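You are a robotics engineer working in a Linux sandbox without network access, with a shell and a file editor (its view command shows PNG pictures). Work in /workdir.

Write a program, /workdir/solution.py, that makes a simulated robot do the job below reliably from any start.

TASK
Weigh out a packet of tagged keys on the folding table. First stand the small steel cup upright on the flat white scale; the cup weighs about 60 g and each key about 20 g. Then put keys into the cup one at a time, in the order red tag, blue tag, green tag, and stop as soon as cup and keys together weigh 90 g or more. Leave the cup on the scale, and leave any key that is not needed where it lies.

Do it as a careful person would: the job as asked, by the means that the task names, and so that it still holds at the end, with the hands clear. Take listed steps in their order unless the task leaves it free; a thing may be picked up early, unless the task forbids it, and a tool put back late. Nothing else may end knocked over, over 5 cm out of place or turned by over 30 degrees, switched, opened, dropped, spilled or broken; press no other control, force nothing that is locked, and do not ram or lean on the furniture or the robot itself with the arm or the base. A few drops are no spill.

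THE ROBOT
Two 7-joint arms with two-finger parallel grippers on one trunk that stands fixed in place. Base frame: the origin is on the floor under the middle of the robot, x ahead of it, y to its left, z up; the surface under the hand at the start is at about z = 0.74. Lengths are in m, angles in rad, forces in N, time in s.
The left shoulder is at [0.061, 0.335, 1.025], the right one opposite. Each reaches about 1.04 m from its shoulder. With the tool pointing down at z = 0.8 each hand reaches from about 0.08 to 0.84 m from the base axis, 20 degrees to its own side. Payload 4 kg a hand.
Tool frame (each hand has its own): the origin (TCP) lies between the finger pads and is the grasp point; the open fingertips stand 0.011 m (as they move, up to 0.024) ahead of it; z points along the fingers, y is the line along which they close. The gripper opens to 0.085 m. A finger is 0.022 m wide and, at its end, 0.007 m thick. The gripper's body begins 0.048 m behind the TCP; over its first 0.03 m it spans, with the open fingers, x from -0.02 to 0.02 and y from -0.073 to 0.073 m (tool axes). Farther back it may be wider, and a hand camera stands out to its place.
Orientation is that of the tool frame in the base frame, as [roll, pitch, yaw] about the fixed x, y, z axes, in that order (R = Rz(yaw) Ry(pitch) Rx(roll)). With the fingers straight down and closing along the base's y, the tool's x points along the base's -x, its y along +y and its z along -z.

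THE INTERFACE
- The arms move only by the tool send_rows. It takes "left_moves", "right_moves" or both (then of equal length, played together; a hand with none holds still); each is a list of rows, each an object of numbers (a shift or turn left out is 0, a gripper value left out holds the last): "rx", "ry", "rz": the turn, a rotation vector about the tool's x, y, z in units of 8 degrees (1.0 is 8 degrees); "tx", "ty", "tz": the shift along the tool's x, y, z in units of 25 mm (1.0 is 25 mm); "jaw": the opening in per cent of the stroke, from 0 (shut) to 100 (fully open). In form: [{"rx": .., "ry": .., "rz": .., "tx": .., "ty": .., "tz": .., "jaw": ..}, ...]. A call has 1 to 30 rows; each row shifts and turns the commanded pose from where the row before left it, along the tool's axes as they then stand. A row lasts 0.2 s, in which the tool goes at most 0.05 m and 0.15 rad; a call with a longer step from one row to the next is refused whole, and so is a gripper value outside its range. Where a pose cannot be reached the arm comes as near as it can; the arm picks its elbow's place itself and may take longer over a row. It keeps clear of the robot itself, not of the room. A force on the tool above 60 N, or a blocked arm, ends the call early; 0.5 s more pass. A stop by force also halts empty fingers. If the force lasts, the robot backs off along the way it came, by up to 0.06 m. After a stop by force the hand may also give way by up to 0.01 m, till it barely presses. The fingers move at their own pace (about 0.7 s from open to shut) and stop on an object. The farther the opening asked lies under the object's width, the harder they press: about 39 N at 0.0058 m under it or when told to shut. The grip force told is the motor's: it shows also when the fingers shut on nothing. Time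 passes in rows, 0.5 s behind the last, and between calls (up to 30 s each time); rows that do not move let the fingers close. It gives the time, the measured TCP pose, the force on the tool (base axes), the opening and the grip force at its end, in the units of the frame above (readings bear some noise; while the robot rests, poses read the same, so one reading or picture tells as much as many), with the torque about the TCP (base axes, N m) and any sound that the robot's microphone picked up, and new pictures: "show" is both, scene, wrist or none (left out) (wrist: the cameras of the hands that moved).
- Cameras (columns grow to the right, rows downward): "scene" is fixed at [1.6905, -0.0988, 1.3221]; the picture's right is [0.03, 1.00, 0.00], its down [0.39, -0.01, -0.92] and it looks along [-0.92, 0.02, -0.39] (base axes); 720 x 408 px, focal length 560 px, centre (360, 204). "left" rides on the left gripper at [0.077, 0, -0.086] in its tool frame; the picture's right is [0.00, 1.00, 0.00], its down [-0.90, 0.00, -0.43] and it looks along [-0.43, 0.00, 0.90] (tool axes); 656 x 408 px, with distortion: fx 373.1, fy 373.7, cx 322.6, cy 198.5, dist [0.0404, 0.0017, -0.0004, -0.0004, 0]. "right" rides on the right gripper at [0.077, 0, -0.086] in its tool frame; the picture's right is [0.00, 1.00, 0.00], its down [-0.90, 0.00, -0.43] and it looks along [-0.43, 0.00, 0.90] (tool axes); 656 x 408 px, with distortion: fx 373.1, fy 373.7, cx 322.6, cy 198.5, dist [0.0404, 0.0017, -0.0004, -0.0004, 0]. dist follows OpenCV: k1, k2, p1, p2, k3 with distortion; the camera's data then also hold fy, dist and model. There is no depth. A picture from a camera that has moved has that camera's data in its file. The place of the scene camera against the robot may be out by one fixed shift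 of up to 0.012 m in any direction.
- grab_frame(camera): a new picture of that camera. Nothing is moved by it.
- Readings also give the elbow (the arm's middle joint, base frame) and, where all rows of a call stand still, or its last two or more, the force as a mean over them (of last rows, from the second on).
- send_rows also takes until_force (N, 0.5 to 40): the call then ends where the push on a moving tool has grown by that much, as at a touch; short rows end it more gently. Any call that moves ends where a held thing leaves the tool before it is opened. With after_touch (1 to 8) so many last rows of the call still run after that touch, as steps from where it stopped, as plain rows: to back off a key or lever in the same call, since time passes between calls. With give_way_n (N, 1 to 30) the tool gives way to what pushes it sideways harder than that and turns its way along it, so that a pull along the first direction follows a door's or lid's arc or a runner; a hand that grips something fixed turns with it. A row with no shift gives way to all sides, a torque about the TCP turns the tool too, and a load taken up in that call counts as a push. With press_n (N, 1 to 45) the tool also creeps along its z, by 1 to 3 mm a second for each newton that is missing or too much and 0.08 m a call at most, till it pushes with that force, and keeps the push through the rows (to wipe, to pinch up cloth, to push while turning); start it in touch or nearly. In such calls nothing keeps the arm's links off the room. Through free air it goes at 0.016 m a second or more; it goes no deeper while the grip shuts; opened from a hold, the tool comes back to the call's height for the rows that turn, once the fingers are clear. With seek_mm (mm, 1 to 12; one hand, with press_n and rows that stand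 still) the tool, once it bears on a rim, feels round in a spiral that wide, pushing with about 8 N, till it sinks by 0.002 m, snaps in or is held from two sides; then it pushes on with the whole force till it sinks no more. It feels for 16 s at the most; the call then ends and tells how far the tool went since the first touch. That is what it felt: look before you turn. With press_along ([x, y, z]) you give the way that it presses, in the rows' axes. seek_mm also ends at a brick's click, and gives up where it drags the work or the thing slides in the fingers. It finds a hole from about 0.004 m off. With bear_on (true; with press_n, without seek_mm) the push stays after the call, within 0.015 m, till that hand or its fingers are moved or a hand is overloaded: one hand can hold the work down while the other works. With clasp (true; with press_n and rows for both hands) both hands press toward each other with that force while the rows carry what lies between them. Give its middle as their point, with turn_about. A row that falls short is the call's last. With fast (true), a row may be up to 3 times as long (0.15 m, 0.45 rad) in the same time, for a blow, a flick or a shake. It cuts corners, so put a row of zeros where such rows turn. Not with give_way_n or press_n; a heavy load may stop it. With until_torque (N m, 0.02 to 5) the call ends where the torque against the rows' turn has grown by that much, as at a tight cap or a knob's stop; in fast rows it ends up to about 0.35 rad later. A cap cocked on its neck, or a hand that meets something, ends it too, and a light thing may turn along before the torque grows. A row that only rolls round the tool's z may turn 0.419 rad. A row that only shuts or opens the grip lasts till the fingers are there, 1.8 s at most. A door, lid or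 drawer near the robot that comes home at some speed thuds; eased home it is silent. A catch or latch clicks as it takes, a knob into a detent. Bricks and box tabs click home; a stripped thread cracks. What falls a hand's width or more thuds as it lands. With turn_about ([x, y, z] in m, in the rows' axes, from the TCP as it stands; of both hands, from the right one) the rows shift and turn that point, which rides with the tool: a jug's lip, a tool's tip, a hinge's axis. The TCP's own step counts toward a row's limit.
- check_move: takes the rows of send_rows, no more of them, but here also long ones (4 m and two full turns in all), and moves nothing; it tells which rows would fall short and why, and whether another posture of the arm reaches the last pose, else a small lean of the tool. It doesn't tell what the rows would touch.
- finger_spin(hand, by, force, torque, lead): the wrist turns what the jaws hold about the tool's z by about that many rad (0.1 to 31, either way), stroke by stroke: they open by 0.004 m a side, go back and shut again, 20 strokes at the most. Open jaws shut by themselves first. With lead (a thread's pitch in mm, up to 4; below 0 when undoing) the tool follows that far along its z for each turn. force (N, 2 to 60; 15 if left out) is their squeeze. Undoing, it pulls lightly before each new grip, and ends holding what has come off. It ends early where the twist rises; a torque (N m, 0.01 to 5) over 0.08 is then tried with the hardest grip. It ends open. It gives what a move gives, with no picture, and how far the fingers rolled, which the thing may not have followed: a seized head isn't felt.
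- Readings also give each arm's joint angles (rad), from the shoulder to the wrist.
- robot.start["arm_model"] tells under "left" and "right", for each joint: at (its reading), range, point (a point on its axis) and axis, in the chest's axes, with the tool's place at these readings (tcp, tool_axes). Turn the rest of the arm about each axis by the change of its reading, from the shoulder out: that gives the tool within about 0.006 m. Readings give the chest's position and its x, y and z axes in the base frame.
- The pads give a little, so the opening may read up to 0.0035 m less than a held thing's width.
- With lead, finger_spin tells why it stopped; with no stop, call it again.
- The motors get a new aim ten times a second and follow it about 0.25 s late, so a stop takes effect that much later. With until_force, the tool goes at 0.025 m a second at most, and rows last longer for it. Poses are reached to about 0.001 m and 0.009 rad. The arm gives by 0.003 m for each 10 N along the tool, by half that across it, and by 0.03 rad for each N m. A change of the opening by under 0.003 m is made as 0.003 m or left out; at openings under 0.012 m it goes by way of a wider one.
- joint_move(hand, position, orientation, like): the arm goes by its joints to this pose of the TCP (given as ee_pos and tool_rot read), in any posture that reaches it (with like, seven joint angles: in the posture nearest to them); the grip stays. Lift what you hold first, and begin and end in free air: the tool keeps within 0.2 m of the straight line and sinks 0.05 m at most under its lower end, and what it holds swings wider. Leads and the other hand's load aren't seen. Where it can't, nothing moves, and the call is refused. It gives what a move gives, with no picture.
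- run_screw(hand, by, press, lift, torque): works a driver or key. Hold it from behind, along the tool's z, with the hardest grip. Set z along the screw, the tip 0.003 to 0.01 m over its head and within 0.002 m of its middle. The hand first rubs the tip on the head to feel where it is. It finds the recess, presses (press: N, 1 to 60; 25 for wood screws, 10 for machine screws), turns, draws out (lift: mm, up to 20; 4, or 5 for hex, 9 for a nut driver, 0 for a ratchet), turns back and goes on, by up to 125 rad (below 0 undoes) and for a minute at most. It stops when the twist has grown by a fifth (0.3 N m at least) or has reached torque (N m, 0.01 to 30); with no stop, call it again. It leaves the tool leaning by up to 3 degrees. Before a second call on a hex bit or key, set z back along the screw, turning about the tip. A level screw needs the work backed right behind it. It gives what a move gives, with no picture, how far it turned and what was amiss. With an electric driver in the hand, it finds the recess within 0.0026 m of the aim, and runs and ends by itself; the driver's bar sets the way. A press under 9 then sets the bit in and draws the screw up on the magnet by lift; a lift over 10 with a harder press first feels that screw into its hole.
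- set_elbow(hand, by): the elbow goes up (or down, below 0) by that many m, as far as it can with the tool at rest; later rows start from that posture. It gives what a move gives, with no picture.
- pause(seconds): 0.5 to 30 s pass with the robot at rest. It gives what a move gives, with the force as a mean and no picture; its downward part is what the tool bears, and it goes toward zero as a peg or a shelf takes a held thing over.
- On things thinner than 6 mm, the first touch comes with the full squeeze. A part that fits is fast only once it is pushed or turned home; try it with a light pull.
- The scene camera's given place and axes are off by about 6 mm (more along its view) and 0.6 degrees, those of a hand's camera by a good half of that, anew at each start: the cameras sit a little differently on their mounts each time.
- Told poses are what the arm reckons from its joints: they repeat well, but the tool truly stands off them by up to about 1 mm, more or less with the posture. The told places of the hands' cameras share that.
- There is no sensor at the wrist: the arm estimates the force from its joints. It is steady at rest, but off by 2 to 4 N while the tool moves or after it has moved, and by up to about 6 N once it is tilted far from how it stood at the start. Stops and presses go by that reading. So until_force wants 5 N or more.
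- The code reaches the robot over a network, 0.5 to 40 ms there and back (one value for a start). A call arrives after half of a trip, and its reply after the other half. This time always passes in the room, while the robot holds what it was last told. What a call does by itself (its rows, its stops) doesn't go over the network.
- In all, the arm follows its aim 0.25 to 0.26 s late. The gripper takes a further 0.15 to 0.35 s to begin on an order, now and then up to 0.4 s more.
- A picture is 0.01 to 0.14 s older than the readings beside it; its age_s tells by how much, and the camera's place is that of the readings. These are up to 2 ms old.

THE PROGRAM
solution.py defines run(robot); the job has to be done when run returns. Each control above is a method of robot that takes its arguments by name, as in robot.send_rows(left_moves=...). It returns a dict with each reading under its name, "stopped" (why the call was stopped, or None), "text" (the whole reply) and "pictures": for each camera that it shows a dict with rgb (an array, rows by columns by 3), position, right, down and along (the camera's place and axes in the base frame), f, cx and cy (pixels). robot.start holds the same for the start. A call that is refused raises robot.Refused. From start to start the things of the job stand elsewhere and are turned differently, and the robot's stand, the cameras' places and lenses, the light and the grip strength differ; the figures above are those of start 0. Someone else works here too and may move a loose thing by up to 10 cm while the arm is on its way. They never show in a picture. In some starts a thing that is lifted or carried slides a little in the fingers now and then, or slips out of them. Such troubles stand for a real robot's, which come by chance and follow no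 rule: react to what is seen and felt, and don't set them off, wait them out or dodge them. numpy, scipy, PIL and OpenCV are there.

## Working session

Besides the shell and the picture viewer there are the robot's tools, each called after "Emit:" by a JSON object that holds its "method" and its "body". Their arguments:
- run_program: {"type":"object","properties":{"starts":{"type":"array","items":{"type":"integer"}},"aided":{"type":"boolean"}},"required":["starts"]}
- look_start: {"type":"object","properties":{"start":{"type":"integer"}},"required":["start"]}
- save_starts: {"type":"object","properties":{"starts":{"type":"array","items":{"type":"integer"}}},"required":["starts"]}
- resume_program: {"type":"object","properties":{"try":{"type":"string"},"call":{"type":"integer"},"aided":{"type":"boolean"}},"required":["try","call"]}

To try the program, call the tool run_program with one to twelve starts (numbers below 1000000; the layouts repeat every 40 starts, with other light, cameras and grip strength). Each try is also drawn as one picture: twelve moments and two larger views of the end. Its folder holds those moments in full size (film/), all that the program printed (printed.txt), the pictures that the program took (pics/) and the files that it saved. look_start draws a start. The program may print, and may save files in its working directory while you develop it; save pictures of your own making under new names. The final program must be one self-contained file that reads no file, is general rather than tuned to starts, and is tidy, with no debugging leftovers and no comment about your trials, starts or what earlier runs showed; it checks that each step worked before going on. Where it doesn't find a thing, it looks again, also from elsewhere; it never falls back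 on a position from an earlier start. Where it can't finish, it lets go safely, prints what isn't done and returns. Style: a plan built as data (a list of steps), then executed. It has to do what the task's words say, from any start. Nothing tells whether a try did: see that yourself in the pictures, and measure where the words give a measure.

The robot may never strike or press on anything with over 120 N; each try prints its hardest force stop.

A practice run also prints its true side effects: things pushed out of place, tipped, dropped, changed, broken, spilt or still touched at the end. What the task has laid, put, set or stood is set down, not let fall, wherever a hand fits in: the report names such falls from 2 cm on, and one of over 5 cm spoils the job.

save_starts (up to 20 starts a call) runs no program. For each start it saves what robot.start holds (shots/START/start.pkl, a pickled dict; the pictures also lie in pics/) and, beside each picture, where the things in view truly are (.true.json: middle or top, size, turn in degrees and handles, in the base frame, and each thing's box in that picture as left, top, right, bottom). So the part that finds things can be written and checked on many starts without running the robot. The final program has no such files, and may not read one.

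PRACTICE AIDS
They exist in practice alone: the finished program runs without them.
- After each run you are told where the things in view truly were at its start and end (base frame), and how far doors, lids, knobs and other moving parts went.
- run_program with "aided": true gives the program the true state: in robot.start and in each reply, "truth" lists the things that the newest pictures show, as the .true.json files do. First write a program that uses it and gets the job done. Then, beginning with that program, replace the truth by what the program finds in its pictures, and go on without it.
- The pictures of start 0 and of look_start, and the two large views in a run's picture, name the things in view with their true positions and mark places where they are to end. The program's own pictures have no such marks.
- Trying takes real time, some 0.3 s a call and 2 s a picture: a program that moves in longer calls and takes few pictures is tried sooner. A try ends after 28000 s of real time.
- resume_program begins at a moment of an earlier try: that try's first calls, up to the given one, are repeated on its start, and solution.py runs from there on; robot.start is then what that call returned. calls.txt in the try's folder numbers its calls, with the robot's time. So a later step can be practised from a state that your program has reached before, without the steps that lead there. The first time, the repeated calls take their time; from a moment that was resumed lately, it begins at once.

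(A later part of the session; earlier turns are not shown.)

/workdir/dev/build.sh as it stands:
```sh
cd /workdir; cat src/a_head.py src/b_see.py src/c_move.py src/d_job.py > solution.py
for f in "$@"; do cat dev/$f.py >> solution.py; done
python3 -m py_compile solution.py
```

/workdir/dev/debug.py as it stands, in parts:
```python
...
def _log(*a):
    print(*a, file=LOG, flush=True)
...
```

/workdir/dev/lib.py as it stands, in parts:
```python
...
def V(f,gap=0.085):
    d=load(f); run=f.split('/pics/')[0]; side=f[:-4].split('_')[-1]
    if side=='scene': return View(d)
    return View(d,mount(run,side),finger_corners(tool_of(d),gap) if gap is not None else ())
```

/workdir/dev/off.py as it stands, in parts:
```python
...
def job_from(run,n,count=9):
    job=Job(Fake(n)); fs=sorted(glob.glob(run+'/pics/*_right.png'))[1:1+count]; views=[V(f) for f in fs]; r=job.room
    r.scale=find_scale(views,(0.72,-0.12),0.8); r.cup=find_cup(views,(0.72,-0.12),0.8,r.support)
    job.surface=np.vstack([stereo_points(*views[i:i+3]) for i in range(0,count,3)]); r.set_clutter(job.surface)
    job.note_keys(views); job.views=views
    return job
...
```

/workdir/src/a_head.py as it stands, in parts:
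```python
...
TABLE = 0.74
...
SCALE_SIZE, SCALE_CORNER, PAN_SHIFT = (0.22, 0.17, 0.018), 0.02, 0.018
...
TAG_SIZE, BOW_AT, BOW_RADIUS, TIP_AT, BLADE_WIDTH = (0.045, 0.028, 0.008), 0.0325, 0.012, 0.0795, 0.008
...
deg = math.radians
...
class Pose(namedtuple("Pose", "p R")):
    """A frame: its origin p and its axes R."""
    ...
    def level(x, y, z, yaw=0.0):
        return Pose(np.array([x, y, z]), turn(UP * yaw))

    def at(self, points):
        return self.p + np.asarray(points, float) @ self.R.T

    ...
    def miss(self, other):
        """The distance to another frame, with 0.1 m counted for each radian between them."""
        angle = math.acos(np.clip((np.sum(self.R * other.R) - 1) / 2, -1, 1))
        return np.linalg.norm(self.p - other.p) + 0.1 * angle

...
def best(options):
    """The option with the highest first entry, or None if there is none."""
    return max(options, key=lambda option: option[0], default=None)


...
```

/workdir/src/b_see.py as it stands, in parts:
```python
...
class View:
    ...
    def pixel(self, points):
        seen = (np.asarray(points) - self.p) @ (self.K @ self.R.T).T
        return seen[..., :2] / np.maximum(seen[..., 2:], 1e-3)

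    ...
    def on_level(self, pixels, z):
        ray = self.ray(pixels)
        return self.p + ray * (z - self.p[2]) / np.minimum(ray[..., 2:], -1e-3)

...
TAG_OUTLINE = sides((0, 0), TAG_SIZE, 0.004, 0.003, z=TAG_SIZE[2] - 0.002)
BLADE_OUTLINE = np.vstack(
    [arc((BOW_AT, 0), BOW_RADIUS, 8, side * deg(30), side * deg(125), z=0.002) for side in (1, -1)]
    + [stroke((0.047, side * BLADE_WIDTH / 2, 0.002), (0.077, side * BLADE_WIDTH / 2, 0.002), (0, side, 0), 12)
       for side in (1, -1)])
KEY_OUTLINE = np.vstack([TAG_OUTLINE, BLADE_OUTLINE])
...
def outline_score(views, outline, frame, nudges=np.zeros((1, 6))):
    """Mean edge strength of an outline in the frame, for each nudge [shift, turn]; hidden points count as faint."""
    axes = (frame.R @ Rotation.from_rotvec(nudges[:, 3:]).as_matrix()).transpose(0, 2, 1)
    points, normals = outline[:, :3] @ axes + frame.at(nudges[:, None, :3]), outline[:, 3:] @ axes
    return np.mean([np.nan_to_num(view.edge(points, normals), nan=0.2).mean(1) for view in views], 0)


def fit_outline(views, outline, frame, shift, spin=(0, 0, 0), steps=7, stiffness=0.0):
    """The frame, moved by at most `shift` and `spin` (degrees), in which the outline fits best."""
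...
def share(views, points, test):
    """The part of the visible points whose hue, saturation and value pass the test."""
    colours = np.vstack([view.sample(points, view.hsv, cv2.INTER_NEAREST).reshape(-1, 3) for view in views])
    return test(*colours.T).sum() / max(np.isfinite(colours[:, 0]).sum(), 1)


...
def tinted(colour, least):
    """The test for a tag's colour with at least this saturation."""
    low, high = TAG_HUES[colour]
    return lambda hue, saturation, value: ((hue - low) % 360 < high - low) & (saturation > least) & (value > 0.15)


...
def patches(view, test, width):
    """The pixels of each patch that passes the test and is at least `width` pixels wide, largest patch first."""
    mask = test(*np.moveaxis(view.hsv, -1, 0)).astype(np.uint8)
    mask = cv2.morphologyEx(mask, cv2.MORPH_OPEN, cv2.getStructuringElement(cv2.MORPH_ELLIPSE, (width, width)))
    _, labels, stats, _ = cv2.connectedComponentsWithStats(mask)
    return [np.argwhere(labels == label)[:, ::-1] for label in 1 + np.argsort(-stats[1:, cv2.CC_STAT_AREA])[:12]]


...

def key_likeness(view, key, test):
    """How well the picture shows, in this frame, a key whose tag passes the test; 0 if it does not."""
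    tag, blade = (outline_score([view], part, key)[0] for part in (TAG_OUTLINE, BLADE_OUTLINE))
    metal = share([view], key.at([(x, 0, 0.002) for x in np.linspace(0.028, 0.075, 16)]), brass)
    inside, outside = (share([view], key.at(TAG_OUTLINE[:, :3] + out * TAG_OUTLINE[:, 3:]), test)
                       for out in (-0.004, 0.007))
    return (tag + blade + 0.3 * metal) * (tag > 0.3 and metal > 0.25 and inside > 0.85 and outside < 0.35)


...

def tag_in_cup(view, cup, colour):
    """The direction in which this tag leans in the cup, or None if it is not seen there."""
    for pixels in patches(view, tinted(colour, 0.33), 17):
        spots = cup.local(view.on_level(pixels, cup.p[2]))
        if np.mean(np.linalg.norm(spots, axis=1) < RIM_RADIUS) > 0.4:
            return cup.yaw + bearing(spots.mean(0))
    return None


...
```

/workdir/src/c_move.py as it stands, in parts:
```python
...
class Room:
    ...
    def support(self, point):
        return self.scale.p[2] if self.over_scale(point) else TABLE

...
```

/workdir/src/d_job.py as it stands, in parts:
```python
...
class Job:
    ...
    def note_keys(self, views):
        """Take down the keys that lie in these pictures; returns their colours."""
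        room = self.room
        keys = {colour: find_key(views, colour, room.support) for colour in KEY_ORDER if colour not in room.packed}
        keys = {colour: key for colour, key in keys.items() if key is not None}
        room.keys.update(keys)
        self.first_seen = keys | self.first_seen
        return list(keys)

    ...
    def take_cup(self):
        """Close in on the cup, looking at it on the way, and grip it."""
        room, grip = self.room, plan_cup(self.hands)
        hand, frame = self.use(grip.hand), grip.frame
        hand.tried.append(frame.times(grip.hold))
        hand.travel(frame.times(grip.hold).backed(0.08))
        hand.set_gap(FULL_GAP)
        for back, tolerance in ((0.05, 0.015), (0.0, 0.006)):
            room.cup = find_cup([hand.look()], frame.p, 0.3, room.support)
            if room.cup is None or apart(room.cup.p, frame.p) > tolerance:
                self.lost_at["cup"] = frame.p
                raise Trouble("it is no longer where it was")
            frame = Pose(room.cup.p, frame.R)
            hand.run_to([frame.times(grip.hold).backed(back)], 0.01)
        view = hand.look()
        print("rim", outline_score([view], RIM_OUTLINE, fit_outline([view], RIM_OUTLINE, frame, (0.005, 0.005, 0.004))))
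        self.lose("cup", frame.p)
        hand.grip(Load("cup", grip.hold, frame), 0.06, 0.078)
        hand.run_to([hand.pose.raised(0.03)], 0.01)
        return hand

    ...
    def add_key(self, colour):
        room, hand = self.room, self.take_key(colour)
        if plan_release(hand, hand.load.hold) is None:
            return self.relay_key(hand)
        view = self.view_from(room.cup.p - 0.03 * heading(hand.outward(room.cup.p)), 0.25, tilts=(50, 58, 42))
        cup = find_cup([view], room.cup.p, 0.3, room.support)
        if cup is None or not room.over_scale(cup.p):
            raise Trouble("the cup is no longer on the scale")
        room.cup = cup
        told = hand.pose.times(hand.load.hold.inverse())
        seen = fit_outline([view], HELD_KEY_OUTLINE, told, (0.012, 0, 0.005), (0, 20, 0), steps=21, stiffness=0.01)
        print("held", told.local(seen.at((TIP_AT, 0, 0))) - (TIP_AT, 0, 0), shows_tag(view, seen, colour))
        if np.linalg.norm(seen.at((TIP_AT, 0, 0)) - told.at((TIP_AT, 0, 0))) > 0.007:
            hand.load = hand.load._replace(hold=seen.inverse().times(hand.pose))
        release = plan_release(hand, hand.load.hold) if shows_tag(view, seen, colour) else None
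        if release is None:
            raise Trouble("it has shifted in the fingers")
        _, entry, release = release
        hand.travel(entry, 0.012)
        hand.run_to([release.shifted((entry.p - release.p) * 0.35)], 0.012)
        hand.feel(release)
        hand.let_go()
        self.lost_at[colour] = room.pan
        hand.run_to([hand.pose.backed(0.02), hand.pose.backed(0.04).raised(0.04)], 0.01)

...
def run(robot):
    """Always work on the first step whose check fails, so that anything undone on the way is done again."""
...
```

```bash
cd /workdir && cut -c1-230 runs/008_start2/log.txt | sed -n 40,130p; ls runs/008_start2/pics
```

```text
    run_to right t=80.5 p=[ 0.3558 -0.3332  1.1147] z=[ 0.01 -0.   -1.  ] gap=0.0848 elbow=[ 0.04 -0.32  1.45] q=[-0.59 -0.04 -0.54  1.67 -0.02  1.5   0.05] miss=0.0026
    run_to left t=90.0 p=[ 0.5662 -0.0894  0.8295] z=[ 0.15 -0.08 -0.99] gap=0.0852 elbow=[0.4  0.2  1.24] q=[ 0.38  1.03 -0.76  1.15  0.81  1.07  2.46] miss=0.0020
    look left t=92.4
plan left -0.37 [ 0.5671 -0.0889  0.7657] hold [-0.0125  0.      0.0257] [ 0.1736 -0.     -0.9848] az -28 gap 0.044 roll -168
    run_to left t=94.4 p=[ 0.5664 -0.0894  0.7899] z=[ 0.15 -0.08 -0.99] gap=0.0440 elbow=[0.41 0.2  1.22] q=[ 0.38  1.08 -0.74  1.18  0.83  0.99  2.44] miss=0.0015
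    look left t=95.5
    feel True left t=98.5 p=[ 0.5674 -0.0891  0.7637] z=[ 0.15 -0.08 -0.99] gap=0.0440 elbow=[0.41 0.19 1.21] q=[ 0.39  1.12 -0.71  1.19  0.86  0.95  2.42] left=[ 0.0003 -0.0002  0.0119]
    grip left t=100.5 p=[ 0.5674 -0.0881  0.7662] z=[ 0.15 -0.08 -0.98] gap=0.0280 elbow=[0.41 0.19 1.22] q=[ 0.39  1.11 -0.71  1.2   0.86  0.95  2.42]
    run_to left t=101.8 p=[ 0.5676 -0.0884  0.7966] z=[ 0.16 -0.08 -0.98] gap=0.0280 elbow=[0.4  0.2  1.23] q=[ 0.39  1.07 -0.73  1.18  0.83  1.    2.44] miss=0.0008
    take_key DONE scale=[ 0.8204 -0.0709  0.758 ] cup=[ 0.8398 -0.0726  0.836 ] keys={'blue': (array([0.6155, 0.0635, 0.74  ]), -145), 'green': (array([ 0.5725, -0.0204,  0.74  ]), 179)} packed={}
    run_to left t=110.2 p=[ 0.7367 -0.0191  0.9479] z=[ 0.67 -0.36 -0.65] gap=0.0280 elbow=[0.31 0.21 1.34] q=[ 0.45  0.72 -0.03  1.51  0.03  0.04 -0.01] miss=0.0017
    look left t=111.3
    run_to left t=113.2 p=[ 0.843  -0.0724  0.9532] z=[ 0.77 -0.4  -0.5 ] gap=0.0280 elbow=[0.37 0.18 1.27] q=[ 0.46  0.95 -0.02  1.16  0.03 -0.02 -0.01] miss=0.0010
    run_to left t=114.7 p=[ 0.84   -0.0709  0.8928] z=[ 0.77 -0.4  -0.5 ] gap=0.0280 elbow=[0.39 0.17 1.24] q=[ 0.46  1.03 -0.02  1.21  0.02 -0.15 -0.01] miss=0.0008
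    feel False left t=117.4 p=[ 0.8376 -0.0705  0.8597] z=[ 0.77 -0.4  -0.5 ] gap=0.0280 elbow=[0.39 0.17 1.22] q=[ 0.47  1.08 -0.01  1.21  0.02 -0.2  -0.  ] left=[-0.0002 -0.0006 -0.0008]
    run_to left t=120.7 p=[ 0.8066 -0.0541  0.9195] z=[ 0.77 -0.4  -0.5 ] gap=0.0376 elbow=[0.36 0.18 1.28] q=[ 0.46  0.92 -0.01  1.36  0.02 -0.18 -0.  ] miss=0.0009
    add_key DONE scale=[ 0.8204 -0.0709  0.758 ] cup=[ 0.8421 -0.0721  0.836 ] keys={'blue': (array([0.6155, 0.0635, 0.74  ]), -145), 'green': (array([ 0.5725, -0.0204,  0.74  ]), 179)} packed={}
    run_to left t=122.9 p=[ 0.7568 -0.0482  0.921 ] z=[ 0.48 -0.26 -0.84] gap=0.0376 elbow=[0.35 0.18 1.29] q=[ 0.49  0.9  -0.01  1.02  0.01  0.65 -0.  ] miss=0.0013
    look left t=126.3
    weigh DONE scale=[ 0.8227 -0.0699  0.758 ] cup=[ 0.8411 -0.0724  0.836 ] keys={'blue': (array([0.6155, 0.0635, 0.74  ]), -145), 'green': (array([ 0.5725, -0.0204,  0.74  ]), 179)} packed={'red': -0.3329013120504696}
plan left -0.13 [0.6257 0.0707 0.7657] hold [-0.0125  0.      0.0257] [ 0.1736 -0.     -0.9848] az -145 gap 0.044 roll 60
    run_to left t=132.2 p=[0.6257 0.0703 0.8302] z=[-0.14 -0.1  -0.98] gap=0.0852 elbow=[0.39 0.19 1.25] q=[ 0.41  1.01  0.14  0.93 -0.27  1.32 -0.86] miss=0.0010
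    look left t=134.7
    take_key raised it is no longer where it was
    add_key raised it is no longer where it was
    recover DONE scale=[ 0.8227 -0.0699  0.758 ] cup=[ 0.8411 -0.0724  0.836 ] keys={'green': (array([ 0.5725, -0.0204,  0.74  ]), 179)} packed={'red': -0.3329013120504696}
    run_to left t=141.4 p=[0.5719 0.0944 0.9423] z=[ 0.49 -0.23 -0.84] gap=0.0444 elbow=[0.21 0.27 1.41] q=[ 0.39  0.4  -0.04  1.91  0.05  0.26 -0.03] miss=0.0015
    look left t=144.1
    seek_key DONE scale=[ 0.8227 -0.0699  0.758 ] cup=[ 0.8411 -0.0724  0.836 ] keys={'green': (array([ 0.5754, -0.0195,  0.74  ]), 178), 'blue': (array([0.617 , 0.0644, 0.74  ]), -146)} packed={'red': -0.3329013120504696}
plan right -1.53 [0.6244 0.0694 0.7647] hold [-0.009  -0.      0.0247] [ 0.  0. -1.] az 0 gap 0.044 roll -1
    run_to left t=150.0 p=[0.3599 0.3364 1.114 ] z=[ 0. -0. -1.] gap=0.0852 elbow=[0.05 0.34 1.44] q=[ 0.03 -0.04  0.06  1.68  0.    1.5   0.03] miss=0.0022
    run_to right t=156.4 p=[0.6244 0.0698 0.83  ] z=[-0. -0. -1.] gap=0.0848 elbow=[ 0.41 -0.15  1.18] q=[ 0.48  1.2  -0.55  0.6   0.51  1.43 -0.19] miss=0.0008
    look right t=158.8
    take_key raised it is no longer where it was
    add_key raised it is no longer where it was
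    recover DONE scale=[ 0.8227 -0.0699  0.758 ] cup=[ 0.8411 -0.0724  0.836 ] keys={'green': (array([ 0.5754, -0.0195,  0.74  ]), 178)} packed={'red': -0.3329013120504696}
    run_to right t=163.3 p=[0.5768 0.034  0.9434] z=[ 0.44  0.32 -0.84] gap=0.0440 elbow=[ 0.28 -0.28  1.38] q=[ 0.27  0.59 -0.52  1.67  0.7   0.45 -0.57] miss=0.0014
    look right t=165.7
    seek_key DONE scale=[ 0.8227 -0.0699  0.758 ] cup=[ 0.8411 -0.0724  0.836 ] keys={'green': (array([ 0.5733, -0.0212,  0.74  ]), -180), 'blue': (array([0.6152, 0.0637, 0.74  ]), -146)} packed={'red': -0.3329013120504696}
plan left -0.53 [0.6227 0.0688 0.7647] hold [-0.009  -0.      0.0247] [ 0.  0. -1.] az 0 gap 0.044 roll 60
    run_to right t=172.3 p=[ 0.3565 -0.3348  1.1163] z=[-0.01 -0.   -1.  ] gap=0.0852 elbow=[ 0.04 -0.33  1.44] q=[-0.71 -0.03 -0.66  1.65 -0.02  1.52  0.05] miss=0.0022
    run_to left t=177.7 p=[0.6232 0.0679 0.8294] z=[-0.  0. -1.] gap=0.0852 elbow=[0.36 0.18 1.27] q=[ 0.47  0.93  0.08  1.08 -0.06  1.13 -0.99] miss=0.0014
    look left t=180.6
    take_key raised it is no longer where it was
    add_key raised it is no longer where it was
    recover DONE scale=[ 0.8227 -0.0699  0.758 ] cup=[ 0.8411 -0.0724  0.836 ] keys={'green': (array([ 0.5733, -0.0212,  0.74  ]), -180)} packed={'red': -0.3329013120504696}
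    run_to left t=187.1 p=[0.5696 0.0933 0.9427] z=[ 0.49 -0.23 -0.84] gap=0.0444 elbow=[0.22 0.28 1.41] q=[ 0.31  0.4  -0.16  1.91  0.22  0.27 -0.19] miss=0.0007
    look left t=190.0
    seek_key DONE scale=[ 0.8227 -0.0699  0.758 ] cup=[ 0.8411 -0.0724  0.836 ] keys={'green': (array([ 0.5751, -0.0198,  0.74  ]), -179), 'blue': (array([0.6173, 0.0644, 0.74  ]), -146)} packed={'red': -0.3329013120504696}
plan left -0.8 [0.6304 0.0733 0.766 ] hold [-0.0158  0.      0.026 ] [ 0.342  -0.     -0.9397] az -146 gap 0.044 roll 59
    run_to left t=195.8 p=[0.6303 0.0737 0.8311] z=[-0.28 -0.19 -0.94] gap=0.0852 elbow=[0.43 0.23 1.2 ] q=[ 0.27  1.14 -0.07  0.69 -0.2   1.53 -0.87] miss=0.0009
    look left t=198.2
    take_key raised it is no longer where it was
    add_key raised it is no longer where it was
    recover DONE scale=[ 0.8227 -0.0699  0.758 ] cup=[ 0.8411 -0.0724  0.836 ] keys={'green': (array([ 0.5751, -0.0198,  0.74  ]), -179)} packed={'red': -0.3329013120504696}
    run_to left t=205.1 p=[0.5765 0.0966 0.9429] z=[ 0.49 -0.23 -0.84] gap=0.0444 elbow=[0.22 0.28 1.41] q=[ 0.31  0.41 -0.14  1.89  0.19  0.28 -0.17] miss=0.0012
    look left t=208.0
    seek_key DONE scale=[ 0.8227 -0.0699  0.758 ] cup=[ 0.8411 -0.0724  0.836 ] keys={'green': (array([ 0.5751, -0.0198,  0.74  ]), -179), 'blue': (array([0.6171, 0.0641, 0.74  ]), -146)} packed={'red': -0.3329013120504696}
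plan right -2.2 [0.6216 0.0672 0.7657] hold [-0.0055 -0.      0.0257] [-0.1736  0.     -0.9848] az 34 gap 0.044 roll -1
    run_to left t=213.5 p=[0.3608 0.337  1.1138] z=[ 0. -0. -1.] gap=0.0848 elbow=[0.05 0.33 1.45] q=[-0.14 -0.03 -0.11  1.67 -0.    1.5   0.04] miss=0.0024
    run_to right t=219.6 p=[0.6234 0.0664 0.8314] z=[ 0.14  0.1  -0.99] gap=0.0852 elbow=[ 0.4  -0.21  1.23] q=[ 0.36  1.06 -0.66  1.    0.66  1.09 -0.36] miss=0.0023
    look right t=222.0
    take_key raised it is no longer where it was
    add_key raised it is no longer where it was
    recover DONE scale=[ 0.8227 -0.0699  0.758 ] cup=[ 0.8411 -0.0724  0.836 ] keys={'green': (array([ 0.5751, -0.0198,  0.74  ]), -179)} packed={'red': -0.3329013120504696}
    run_to right t=226.2 p=[0.5736 0.0324 0.9433] z=[ 0.45  0.31 -0.84] gap=0.0436 elbow=[ 0.29 -0.28  1.37] q=[ 0.22  0.6  -0.61  1.68  0.83  0.48 -0.68] miss=0.0013
    look right t=228.6
    seek_key DONE scale=[ 0.8227 -0.0699  0.758 ] cup=[ 0.8411 -0.0724  0.836 ] keys={'green': (array([ 0.5731, -0.021 ,  0.74  ]), -180), 'blue': (array([0.6151, 0.0637, 0.74  ]), -146)} packed={'red': -0.3329013120504696}
plan left -1.2 [0.6197 0.0668 0.7657] hold [-0.0055 -0.      0.0257] [-0.1736  0.     -0.9848] az 34 gap 0.044 roll 60
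    run_to right t=234.9 p=[ 0.3559 -0.3338  1.114 ] z=[ 0.  0. -1.] gap=0.0852 elbow=[ 0.04 -0.32  1.44] q=[-0.89 -0.04 -0.83  1.66 -0.03  1.5   0.06] miss=0.0024
    run_to left t=240.2 p=[0.6203 0.0662 0.8309] z=[ 0.14  0.09 -0.99] gap=0.0848 elbow=[0.35 0.18 1.3 ] q=[ 0.49  0.87 -0.04  1.23  0.22  0.97 -1.23] miss=0.0013
    look left t=242.8
plan left -1.2 [0.6203 0.0685 0.7657] hold [-0.0055 -0.      0.0257] [-0.1736  0.     -0.9848] az 34 gap 0.044 roll 60
    run_to left t=245.3 p=[0.621  0.069  0.7898] z=[ 0.14  0.09 -0.99] gap=0.0440 elbow=[0.36 0.18 1.28] q=[ 0.49  0.93 -0.03  1.26  0.23  0.88 -1.24] miss=0.0014
    look left t=246.4
    feel True left t=249.3 p=[0.6204 0.0682 0.7634] z=[ 0.14  0.1  -0.98] gap=0.0440 elbow=[0.37 0.17 1.26] q=[ 0.51  0.97 -0.02  1.27  0.23  0.83 -1.26] left=[ 0.0001 -0.0003  0.0116]
    grip left t=251.3 p=[0.6203 0.0681 0.7658] z=[ 0.14  0.1  -0.98] gap=0.0280 elbow=[0.36 0.17 1.26] q=[ 0.51  0.96 -0.02  1.28  0.23  0.84 -1.26]
    run_to left t=252.6 p=[0.6198 0.0684 0.7961] z=[ 0.15  0.1  -0.98] gap=0.0280 elbow=[0.36 0.17 1.28] q=[ 0.5   0.92 -0.02  1.26  0.22  0.9  -1.25] miss=0.0009
    take_key DONE scale=[ 0.8227 -0.0699  0.758 ] cup=[ 0.8411 -0.0724  0.836 ] keys={'green': (array([ 0.5731, -0.021 ,  0.74  ]), -180)} packed={'red': -0.3329013120504696}
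    run_to left t=257.0 p=[ 0.7371 -0.0199  0.9491] z=[ 0.68 -0.35 -0.64] gap=0.0280 elbow=[0.31 0.22 1.34] q=[ 0.44  0.72 -0.06  1.51  0.64  0.05 -0.61] miss=0.0018
    look left t=258.1
    run_to left t=260.1 p=[ 0.8374 -0.0691  0.9469] z=[ 0.88 -0.45 -0.17] gap=0.0280 elbow=[0.34 0.08 1.22] q=[ 0.76  1.09  0.54  1.4   0.1  -0.7  -0.55] miss=0.0019
    run_to left t=261.6 p=[ 0.8325 -0.0673  0.8932] z=[ 0.87 -0.46 -0.17] gap=0.0280 elbow=[0.35 0.07 1.18] q=[ 0.75  1.19  0.52  1.4   0.05 -0.79 -0.52] miss=0.0017
    feel False left t=263.9 p=[ 0.8319 -0.0671  0.8655] z=[ 0.87 -0.45 -0.17] gap=0.0280 elbow=[0.35 0.06 1.16] q=[ 0.76  1.25  0.54  1.39  0.   -0.81 -0.52] left=[ 0.0004 -0.0003 -0.0005]
    run_to left t=266.9 p=[ 0.7967 -0.0496  0.913 ] z=[ 0.87 -0.45 -0.18] gap=0.0376 elbow=[0.33 0.07 1.21] q=[ 0.79  1.1   0.54  1.58  0.05 -0.86 -0.51] miss=0.0010
    add_key DONE scale=[ 0.8227 -0.0699  0.758 ] cup=[ 0.8422 -0.0724  0.836 ] keys={'green': (array([ 0.5731, -0.021 ,  0.74  ]), -180)} packed={'red': -0.3329013120504696}
    run_to left t=269.3 p=[ 0.7588 -0.0451  0.9208] z=[ 0.48 -0.27 -0.84] gap=0.0376 elbow=[0.39 0.24 1.27] q=[ 0.3   0.94 -0.45  1.01  0.55  0.7  -0.3 ] miss=0.0021
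    look left t=271.7
    weigh DONE scale=[ 0.8227 -0.0702  0.758 ] cup=[ 0.8412 -0.0725  0.836 ] keys={'green': (array([ 0.5731, -0.021 ,  0.74  ]), -180)} packed={'red': -0.3329013120504696, 'blue': -0.4235883656095503}
    run_to left t=278.8 p=[0.3592 0.3342 1.1159] z=[ 0.01  0.   -1.  ] gap=0.0852 elbow=[0.04 0.33 1.44] q=[-0.5  -0.03 -0.47  1.66 -0.01  1.5   0.04] miss=0.0027
000_left.json
000_left.png
000_right.json
000_right.png
000_scene.json
000_scene.png
009_right.json
009_right.png
012_right.json
012_right.png
016_right.json
016_right.png
019_right.json
019_right.png
023_right.json
023_right.png
026_right.json
026_right.png
030_right.json
030_right.png
033_right.json
033_right.png
037_right.json
037_right.png
041_right.json
041_right.png
044_right.json
044_right.png
048_right.json
048_right.png
059_right.json
059_right.png
068_left.json
068_left.png
071_left.json
071_left.png
081_left.json
081_left.png
092_left.json
092_left.png
097_left.json
097_left.png
104_left.json
104_left.png
111_right.json
111_right.png
117_right.json
117_right.png
123_left.json
123_left.png
130_left.json
130_left.png
135_left.json
135_left.png
142_left.json
142_left.png
148_right.json
148_right.png
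154_right.json
154_right.png
160_left.json
160_left.png
163_left.json
163_left.png
171_left.json
171_left.png
181_left.json
181_left.png
```

```bash
cd /workdir && cat dev/off.py dev/lib.py dev/mont.py
```

```text
exec(open('/workdir/dev/lib.py').read()); exec(open('/workdir/src/c_move.py').read()); exec(open('/workdir/src/d_job.py').read())
class Fake:
    def __init__(s,n): s.start=pickle.load(open(f'/workdir/shots/{n%40}/start.pkl','rb'))
def job_from(run,n,count=9):
    job=Job(Fake(n)); fs=sorted(glob.glob(run+'/pics/*_right.png'))[1:1+count]; views=[V(f) for f in fs]; r=job.room
    r.scale=find_scale(views,(0.72,-0.12),0.8); r.cup=find_cup(views,(0.72,-0.12),0.8,r.support)
    job.surface=np.vstack([stereo_points(*views[i:i+3]) for i in range(0,count,3)]); r.set_clutter(job.surface)
    job.note_keys(views); job.views=views
    return job
def hmap(room,zoom=6):
    P=room.clutter.data; H=np.zeros((100,130))
    i=np.rint((1.15-P[:,0])/0.008).astype(int); j=np.rint((0.36-P[:,1])/0.008).astype(int); k=(i>=0)&(i<100)&(j>=0)&(j<130)
    np.maximum.at(H,(i[k],j[k]),P[k,2])
    im=cv2.applyColorMap(np.clip((H-0.74)/0.30*255,0,255).astype(np.uint8),cv2.COLORMAP_TURBO); im[H==0]=0
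    return cv2.resize(im,None,fx=zoom,fy=zoom,interpolation=0)
import json,pickle,glob,time,sys,os
exec(open('/workdir/src/a_head.py').read()); exec(open('/workdir/src/b_see.py').read())
np.set_printoptions(precision=4,suppress=True,linewidth=200)
def load(f):
    d=json.load(open(f[:-4]+'.json')); d['rgb']=cv2.imread(f)[:,:,::-1]; return d
CAM=Pose(np.array([0.077,0,-0.086]),Rotation.from_matrix(np.array([[0,1,0],[-0.9024,0,-0.4309],[-0.4309,0,0.9024]]).T).as_matrix())
def tool_of(d):
    v=View(d); return Pose(v.p,v.R).times(CAM.inverse())
_m={}
def mount(run,side):
    if (run,side) not in _m:
        d=load(f'{run}/pics/000_{side}.png'); _m[run,side]=measure_mount(View(d),tool_of(d))
    return _m[run,side]
def V(f,gap=0.085):
    d=load(f); run=f.split('/pics/')[0]; side=f[:-4].split('_')[-1]
    if side=='scene': return View(d)
    return View(d,mount(run,side),finger_corners(tool_of(d),gap) if gap is not None else ())
import sys,cv2,numpy as np,glob,os
out=sys.argv[1]; cols=int(sys.argv[2]); w=int(sys.argv[3]); files=sys.argv[4:]
ims=[]
for f in files:
    im=cv2.imread(f); im=cv2.resize(im,(w,int(w*408/656)),interpolation=cv2.INTER_AREA)
    cv2.putText(im,os.path.basename(f)[:-4],(5,18),0,0.6,(0,255,255),2); ims.append(im)
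while len(ims)%cols: ims.append(np.zeros_like(ims[0]))
cv2.imwrite(out,np.vstack([np.hstack(ims[i:i+cols]) for i in range(0,len(ims),cols)]))
```

```bash
cd /workdir && P=runs/008_start2/pics; python3 dev/mont.py view/m1.png 3 560 $P/097_left.png $P/111_right.png $P/123_left.png $P/135_left.png $P/148_right.png $P/160_left.png; grep -n -B3 "raised it is no" runs/008_start8/log.txt | grep -v "add_key" | cut -c1-170 | head -60; ls runs/008_start8/pics/*.png | tr '\n' ' ' | sed 's#runs/008_start8/pics/##g'
```

```text
40-    run_to right t=84.1 p=[ 0.356  -0.3341  1.1146] z=[ 0.  0. -1.] gap=0.0851 elbow=[ 0.04 -0.33  1.44] q=[-0.4  -0.04 -0.36  1.67 -0.01  1.5   0.04] miss=0.0010
41-    run_to left t=91.6 p=[ 0.6895 -0.0864  0.8318] z=[ 0.34 -0.   -0.94] gap=0.0851 elbow=[0.37 0.12 1.22] q=[ 0.6   1.09 -0.2   0.81  0.47  1.01 -0.87] miss=0.0016
42-    look left t=94.5
43:    take_key raised it is no longer where it was
--
50-    run_to left t=111.2 p=[0.36   0.3343 1.1165] z=[ 0.  0. -1.] gap=0.0851 elbow=[0.05 0.33 1.44] q=[-0.46 -0.02 -0.42  1.66 -0.01  1.51  0.03] miss=0.0025
51-    run_to right t=117.0 p=[ 0.6929 -0.0894  0.8308] z=[ 0.17 -0.   -0.98] gap=0.0851 elbow=[ 0.4  -0.25  1.26] q=[ 0.26  0.98 -0.31  1.05  0.39  1.01 -0.61] miss=0.00
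52-    look right t=119.9
53:    take_key raised it is no longer where it was
--
59-plan right -3.13 [ 0.6888 -0.088   0.7647] hold [ 0.006  -0.      0.0247] [ 0.  0. -1.] az 0 gap 0.044 roll -21
60-    run_to right t=135.3 p=[ 0.6891 -0.0877  0.8302] z=[ 0. -0. -1.] gap=0.0849 elbow=[ 0.42 -0.24  1.22] q=[ 0.26  1.11 -0.35  0.75  0.32  1.32 -0.5 ] miss=0.0008
61-    look right t=137.8
62:    take_key raised it is no longer where it was
--
69-    run_to right t=155.7 p=[ 0.3565 -0.3338  1.1148] z=[-0.  0. -1.] gap=0.0851 elbow=[ 0.04 -0.33  1.45] q=[-0.54 -0.03 -0.5   1.66 -0.02  1.51  0.04] miss=0.0008
70-    run_to left t=163.1 p=[ 0.6892 -0.0863  0.8317] z=[ 0.17 -0.08 -0.98] gap=0.0851 elbow=[0.4  0.15 1.18] q=[ 0.5   1.2  -0.4   0.57  0.43  1.23 -0.74] miss=0.0012
71-    look left t=166.0
72:    take_key raised it is no longer where it was
--
79-    run_to left t=186.9 p=[0.3604 0.3356 1.1146] z=[ 0.   -0.01 -1.  ] gap=0.0851 elbow=[0.05 0.33 1.44] q=[-0.63 -0.02 -0.58  1.66 -0.02  1.5   0.05] miss=0.0012
80-    run_to right t=192.7 p=[ 0.689  -0.087   0.8306] z=[ 0.34 -0.   -0.94] gap=0.0851 elbow=[ 0.38 -0.25  1.29] q=[ 0.26  0.89 -0.35  1.31  0.64  0.74 -0.86] miss=0.00
81-    look right t=195.1
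82:    take_key raised it is no longer where it was
--
89-    run_to right t=215.5 p=[ 0.3556 -0.3337  1.1167] z=[ 0.    0.01 -1.  ] gap=0.0851 elbow=[ 0.04 -0.32  1.45] q=[-0.8  -0.04 -0.74  1.66 -0.03  1.51  0.07] miss=0.00
90-    run_to left t=223.4 p=[ 0.6912 -0.0882  0.8319] z=[ 0.34  0.   -0.94] gap=0.0851 elbow=[0.39 0.14 1.21] q=[ 0.53  1.13 -0.44  0.78  0.71  1.08 -0.97] miss=0.0015
91-    look left t=225.9
92:    take_key raised it is no longer where it was
--
98-plan left -4.94 [ 0.6794 -0.0907  0.7675] hold [0.0128 0.0016 0.0275] [-0.342  -0.0819 -0.9361] az 13 gap 0.037 roll 34
99-    run_to left t=246.4 p=[ 0.6793 -0.0911  0.8337] z=[ 0.34  0.08 -0.94] gap=0.0851 elbow=[0.38 0.12 1.2 ] q=[ 0.6   1.15 -0.38  0.72  0.7   1.17 -0.95] miss=0.0017
100-    look left t=248.8
101:    take_key raised it is no longer where it was
--
130-plan left -1.2 [0.7911 0.1246 0.7657] hold [-0.0055 -0.      0.0257] [-0.1736  0.     -0.9848] az -5 gap 0.044 roll 11
131-    run_to left t=317.9 p=[0.7913 0.1246 0.7901] z=[ 0.17 -0.01 -0.99] gap=0.0444 elbow=[0.46 0.27 1.14] q=[ 0.17  1.31 -0.62  0.5   0.68  1.26 -0.39] miss=0.0009
132-    look left t=319.1
133:    take_key raised it is no longer where it was
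000_left.png 000_right.png 000_scene.png 009_right.png 012_right.png 016_right.png 019_right.png 023_right.png 026_right.png 030_right.png 033_right.png 037_right.png 041_right.png 044_right.png 048_right.png 059_right.png 067_left.png 075_left.png 082_right.png 089_right.png 094_right.png 101_right.png 110_left.png 117_left.png 123_right.png 130_right.png 138_left.png 145_left.png 150_left.png 156_left.png 161_left.png 164_left.png 172_left.png 182_left.png 186_left.png 190_left.png 196_left.png 200_left.png 204_left.png 211_left.png 221_left.png 
```

View /workdir/view/m1.png

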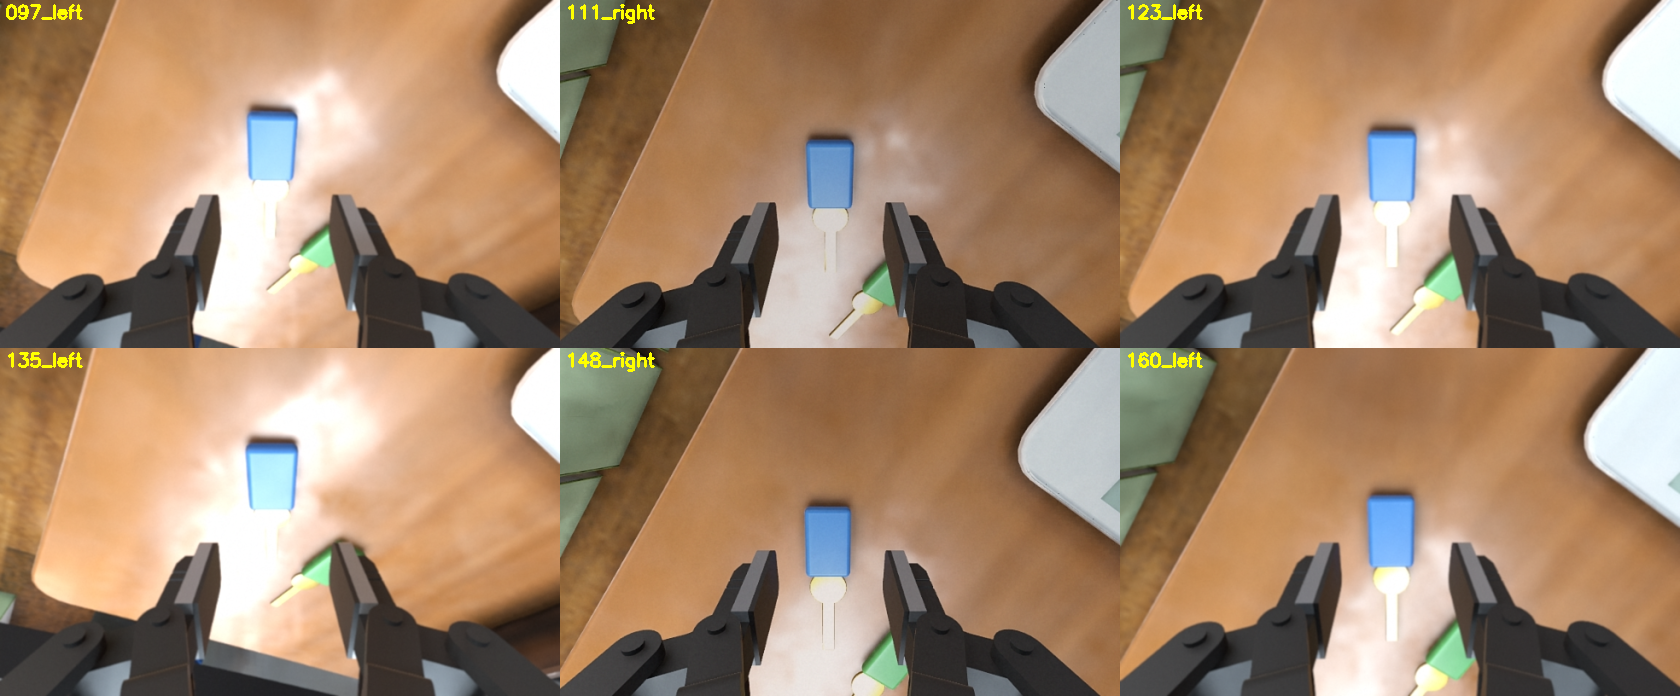

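```bash
cd /workdir && P=runs/008_start8/pics; python3 dev/mont.py view/m1.png 3 560 $P/067_left.png $P/082_right.png $P/094_right.png $P/110_left.png $P/123_right.png $P/138_left.png $P/150_left.png $P/161_left.png $P/164_left.png $P/172_left.png $P/186_left.png $P/190_left.png
```

```text
(no output)
```

View /workdir/view/m1.png

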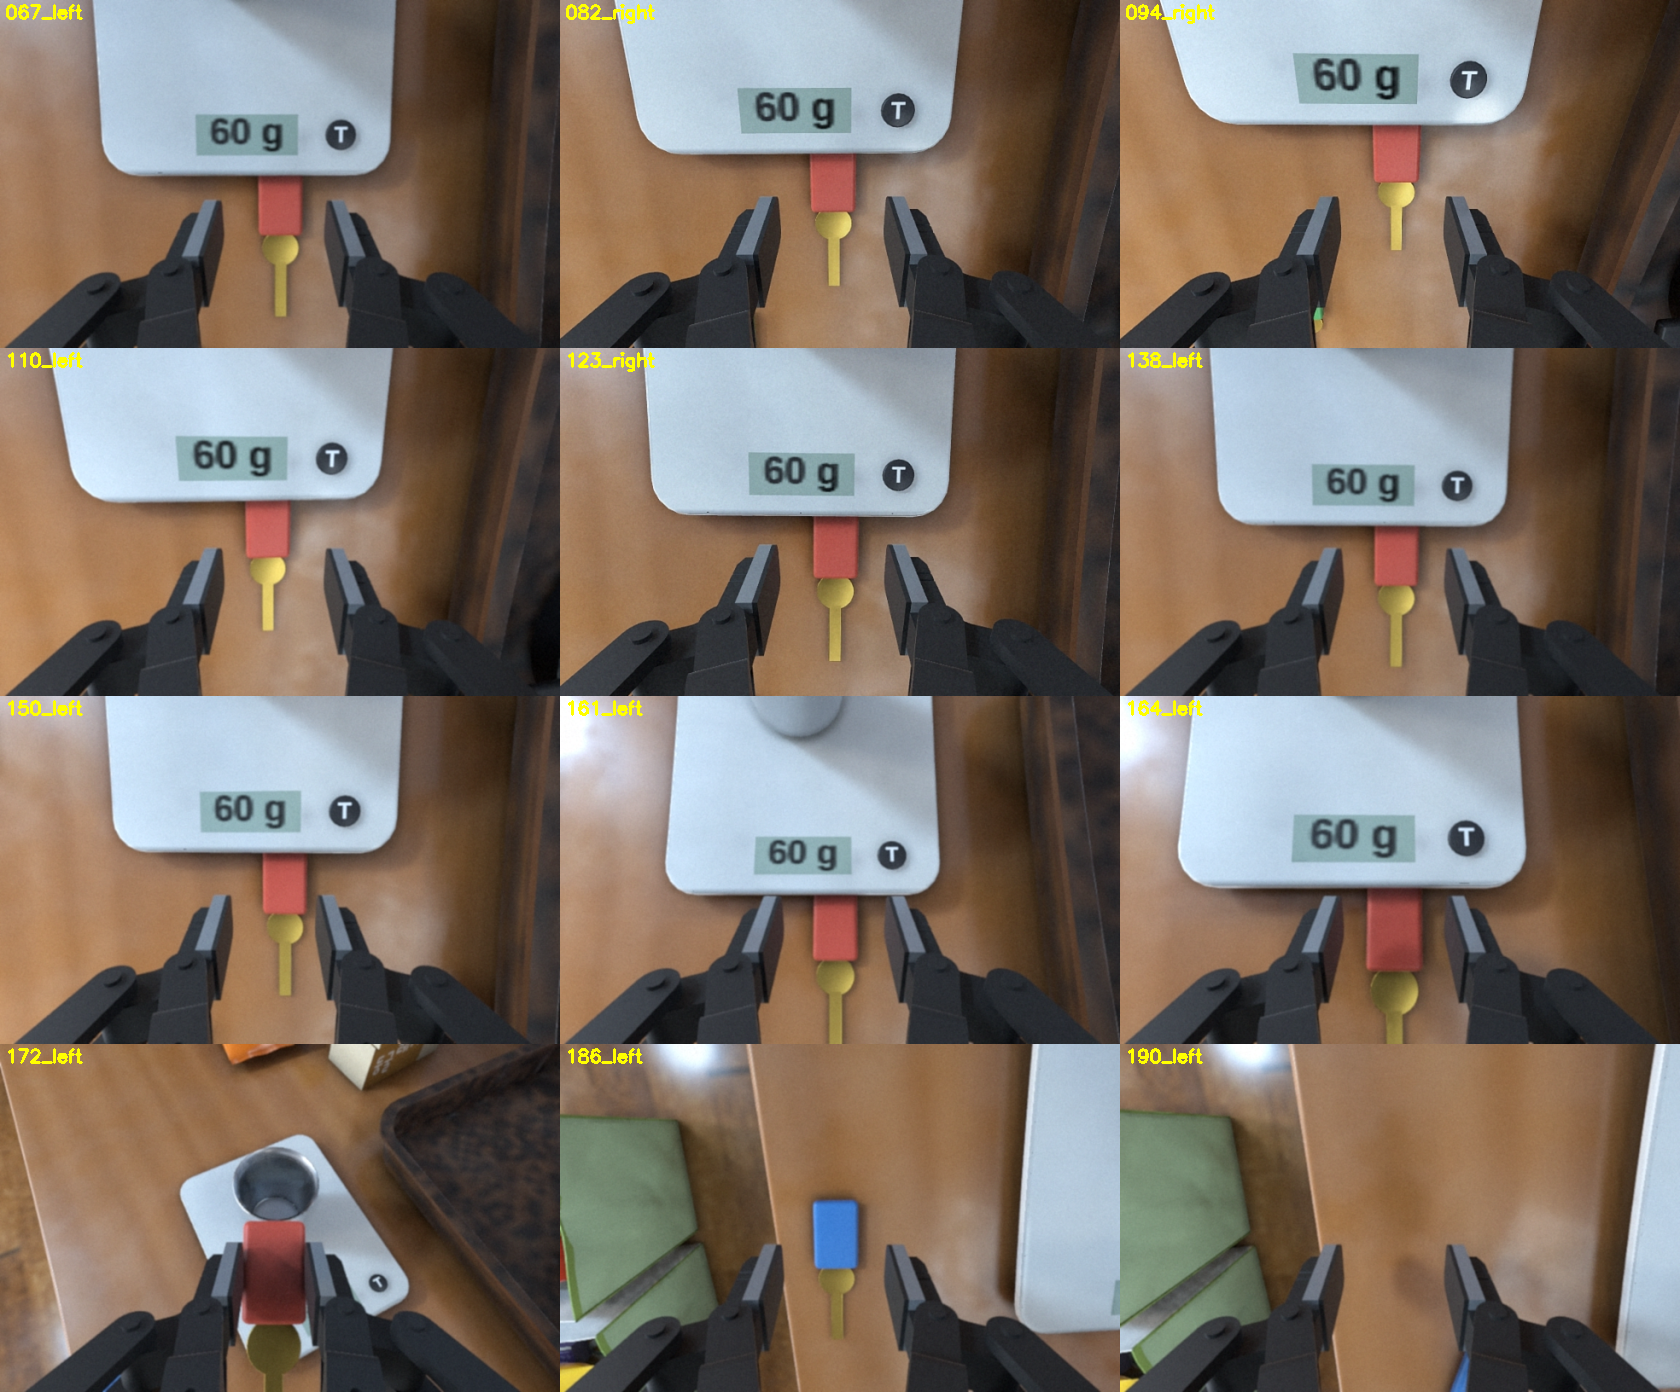

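```bash
cd /workdir && python3 - <<'E'
import re
s=open('src/b_see.py').read()
old=s[s.index("def key_likeness"):s.index("def tag_in_cup")]
new='''def key_likeness(view, key, test, familiar):
    """How well the picture shows, in this frame, a key whose tag passes the test; 0 if it does not.

    Glare can hide the blade, so the tag alone will do where the key is known to have lain.
    """
    tag, blade = (outline_score([view], part, key)[0] for part in (TAG_OUTLINE, BLADE_OUTLINE))
    metal = share([view], key.at([(x, 0, 0.002) for x in np.linspace(0.028, 0.075, 16)]), brass)
    inside = share([view], key.at(TAG_OUTLINE[:, :3] * (0.6, 0.7, 1) + (0.004, 0, 0)), test)
    outside = share([view], key.at(TAG_OUTLINE[:, :3] + 0.007 * TAG_OUTLINE[:, 3:]), test)
    likeness = tag + blade + 0.3 * metal
    return likeness * (tag > 0.3 and inside > 0.85 and outside < 0.35 and (familiar or metal > 0.25 and likeness > 1))


def find_key(views, colour, support, last=None):
    """The frame of the lying key with this tag, or None.  support(point) is the height of what it lies on."""
    found = [(0.0, None)]
    for view, test in itertools.product(views, (tinted(colour, least) for least in (0.45, 0.3, 0.17))):
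        for pixels in patches(view, test, 5):
            floor = support(view.on_level(pixels.mean(0), TABLE + SCALE_SIZE[2]))
            spots = view.on_level(pixels, floor + TAG_SIZE[2] - 0.002)[:, :2]
            centre, size, angle = cv2.minAreaRect(spots.astype(np.float32))
            if 0.02 < min(size) < 0.04 and 0.03 < max(size) < 0.058:
                keys = (Pose.level(*centre, floor, deg(angle + 90 * quarter)) for quarter in range(4))
                keys = (fit_outline([view], KEY_OUTLINE, key, (0.005, 0.003, 0), (0, 0, 7)) for key in keys)
                found += [(key_likeness(view, key, test, last is not None and key.miss(last) < 0.025), key)
                          for key in keys]
    return best(found)[1]


'''
s=s.replace(old,new); open('src/b_see.py','w').write(s)
s=open('src/d_job.py').read()
s=s.replace('''        keys = {colour: find_key(views, colour, room.support) for colour in KEY_ORDER if colour not in room.packed}
''','''        keys = {colour: find_key(views, colour, room.support, room.keys.get(colour))
                for colour in KEY_ORDER if colour not in room.packed}
''')
s=s.replace('print("rim",','_log("rim",').replace('print("held",','_log("held",')
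open('src/d_job.py','w').write(s)
E
cat > dev/t16.py <<'E'
exec(open('/workdir/dev/off.py').read())
# every hand picture: which keys are found, against the survey's positions
from multiprocessing import Pool
def one(run):
    n=int(run.split('start')[-1]); cnt=6 if '007_' in run else 9
    job=job_from(run,n,cnt); r=job.room; out=[run+' '+str({c:(k.p[:2].round(3).tolist(),round(math.degrees(k.yaw))) for c,k in r.keys.items()})]
    hits=Counter()
    for f in sorted(glob.glob(run+'/pics/*_[lr]*.png')):
        v=V(f,None)
        for c in KEY_ORDER:
            k=find_key([v],c,r.support); k2=find_key([v],c,r.support,r.keys.get(c))
            if k is not None: hits[c]+=1
            if k2 is not None: hits[c+'+']+=1
            if k2 is not None and (c not in r.keys or k2.miss(r.keys[c])>0.02): out.append(f"   odd {os.path.basename(f)} {c} {k2.p.round(3)} {math.degrees(k2.yaw):.0f}")
    out.append('   '+str(dict(hits)))
    return '\n'.join(out)
if __name__=='__main__':
    cv2.setNumThreads(1)
    with Pool(2) as p:
        for o in p.imap(one,sys.argv[1:]): print(o,flush=True)
E
time python3 dev/t16.py runs/008_start* runs/007_start{3,4,5,6,7,9,10,11}
```

```text
runs/008_start1 {'red': ([0.645, -0.169], 166), 'blue': ([0.648, -0.032], -83), 'green': ([0.575, -0.07], -180)}
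   {'red': 13, 'red+': 13, 'blue': 14, 'blue+': 14, 'green': 13, 'green+': 13}
runs/008_start12 {'red': ([0.681, -0.128], -47), 'blue': ([0.696, 0.121], -26), 'green': ([0.623, -0.02], 180)}
   {'blue': 14, 'blue+': 14, 'green': 9, 'green+': 10, 'red': 11, 'red+': 11}
runs/008_start2 {'red': ([0.578, -0.094], -28), 'blue': ([0.615, 0.064], -145), 'green': ([0.573, -0.02], -180)}
   {'red': 13, 'red+': 13, 'blue': 12, 'blue+': 18, 'green': 16, 'green+': 16}
runs/008_start8 {'red': ([0.697, -0.086], 180), 'blue': ([0.79, 0.132], 175), 'green': ([0.575, -0.016], -180)}
   odd 196_left.png blue [0.706 0.084 0.74 ] 161
   odd 200_left.png blue [0.706 0.082 0.74 ] 160
   odd 204_left.png blue [0.705 0.082 0.74 ] 161
   {'blue': 22, 'blue+': 22, 'green': 13, 'green+': 13, 'red': 26, 'red+': 26}
runs/007_start3 {'red': ([0.623, -0.098], 156), 'blue': ([0.645, 0.082], 14), 'green': ([0.57, -0.022], 179)}
   {'red': 10, 'red+': 10, 'blue': 10, 'blue+': 11, 'green': 7, 'green+': 7}
runs/007_start4 {'red': ([0.65, -0.041], -128), 'blue': ([0.645, 0.196], -38), 'green': ([0.618, 0.03], -178)}
   odd 099_left.png blue [0.724 0.099 0.74 ] -90
   {'red': 9, 'red+': 9, 'blue': 8, 'blue+': 8, 'green': 8, 'green+': 8}
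runs/007_start5 {'red': ([0.66, -0.103], -96), 'blue': ([0.736, 0.082], 68), 'green': ([0.571, -0.017], 180)}
   {'red': 10, 'red+': 10, 'blue': 11, 'blue+': 12, 'green': 7, 'green+': 8}
runs/007_start6 {'red': ([0.616, -0.071], -75), 'blue': ([0.73, 0.115], 160), 'green': ([0.575, -0.019], 179)}
   {'red': 10, 'red+': 10, 'blue': 11, 'blue+': 11, 'green': 8, 'green+': 10}
runs/007_start7 {'red': ([0.679, -0.09], 174), 'blue': ([0.774, 0.134], -150), 'green': ([0.62, -0.018], 179)}
   {'red': 10, 'red+': 10, 'blue': 12, 'blue+': 13, 'green': 8, 'green+': 8}
runs/007_start9 {'red': ([0.652, -0.069], 109), 'blue': ([0.741, 0.109], 134), 'green': ([0.574, -0.021], -180)}
   odd 086_left.png red [0.802 0.274 0.74 ] 88
   {'red': 10, 'red+': 11, 'blue': 12, 'blue+': 12, 'green': 7, 'green+': 7}
runs/007_start10 {'red': ([0.666, -0.035], -106), 'blue': ([0.759, 0.073], 83), 'green': ([0.568, -0.019], -180)}
   {'red': 9, 'red+': 9, 'blue': 11, 'blue+': 12, 'green': 7, 'green+': 9}
runs/007_start11 {'red': ([0.638, -0.072], 177), 'blue': ([0.599, 0.167], -110), 'green': ([0.573, 0.03], -179)}
   {'red': 10, 'red+': 10, 'blue': 6, 'blue+': 7, 'green': 8, 'green+': 8}
real	2m23.213s
user	4m9.519s
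sys	0m6.468s
```

```bash
cd /workdir && cat > dev/t17.py <<'E'
exec(open('/workdir/dev/off.py').read())
v=V('runs/007_start9/pics/086_left.png',None)
k=find_key([v],'red',lambda p:TABLE)
for least in (0.45,0.3,0.17):
    test=tinted('red',least)
    print(key_likeness(v,k,test,False),[outline_score([v], part, k)[0] for part in (TAG_OUTLINE, BLADE_OUTLINE)],share([v], k.at([(x, 0, 0.002) for x in np.linspace(0.028, 0.075, 16)]), brass))
im=v.rgb[:,:,::-1].copy()
for p in v.pixel(k.at(KEY_OUTLINE[:,:3])): cv2.circle(im,tuple(np.rint(p).astype(int)),1,(255,255,0),-1)
cv2.imwrite('view/m1.png',im)
E
python3 dev/t17.py; sh dev/build.sh debug
```

```text
1.0693122506141663 [np.float32(0.6716659), np.float32(0.29764634)] 0.3333333333333333
1.0693122506141663 [np.float32(0.6716659), np.float32(0.29764634)] 0.3333333333333333
1.0693122506141663 [np.float32(0.6716659), np.float32(0.29764634)] 0.3333333333333333
```

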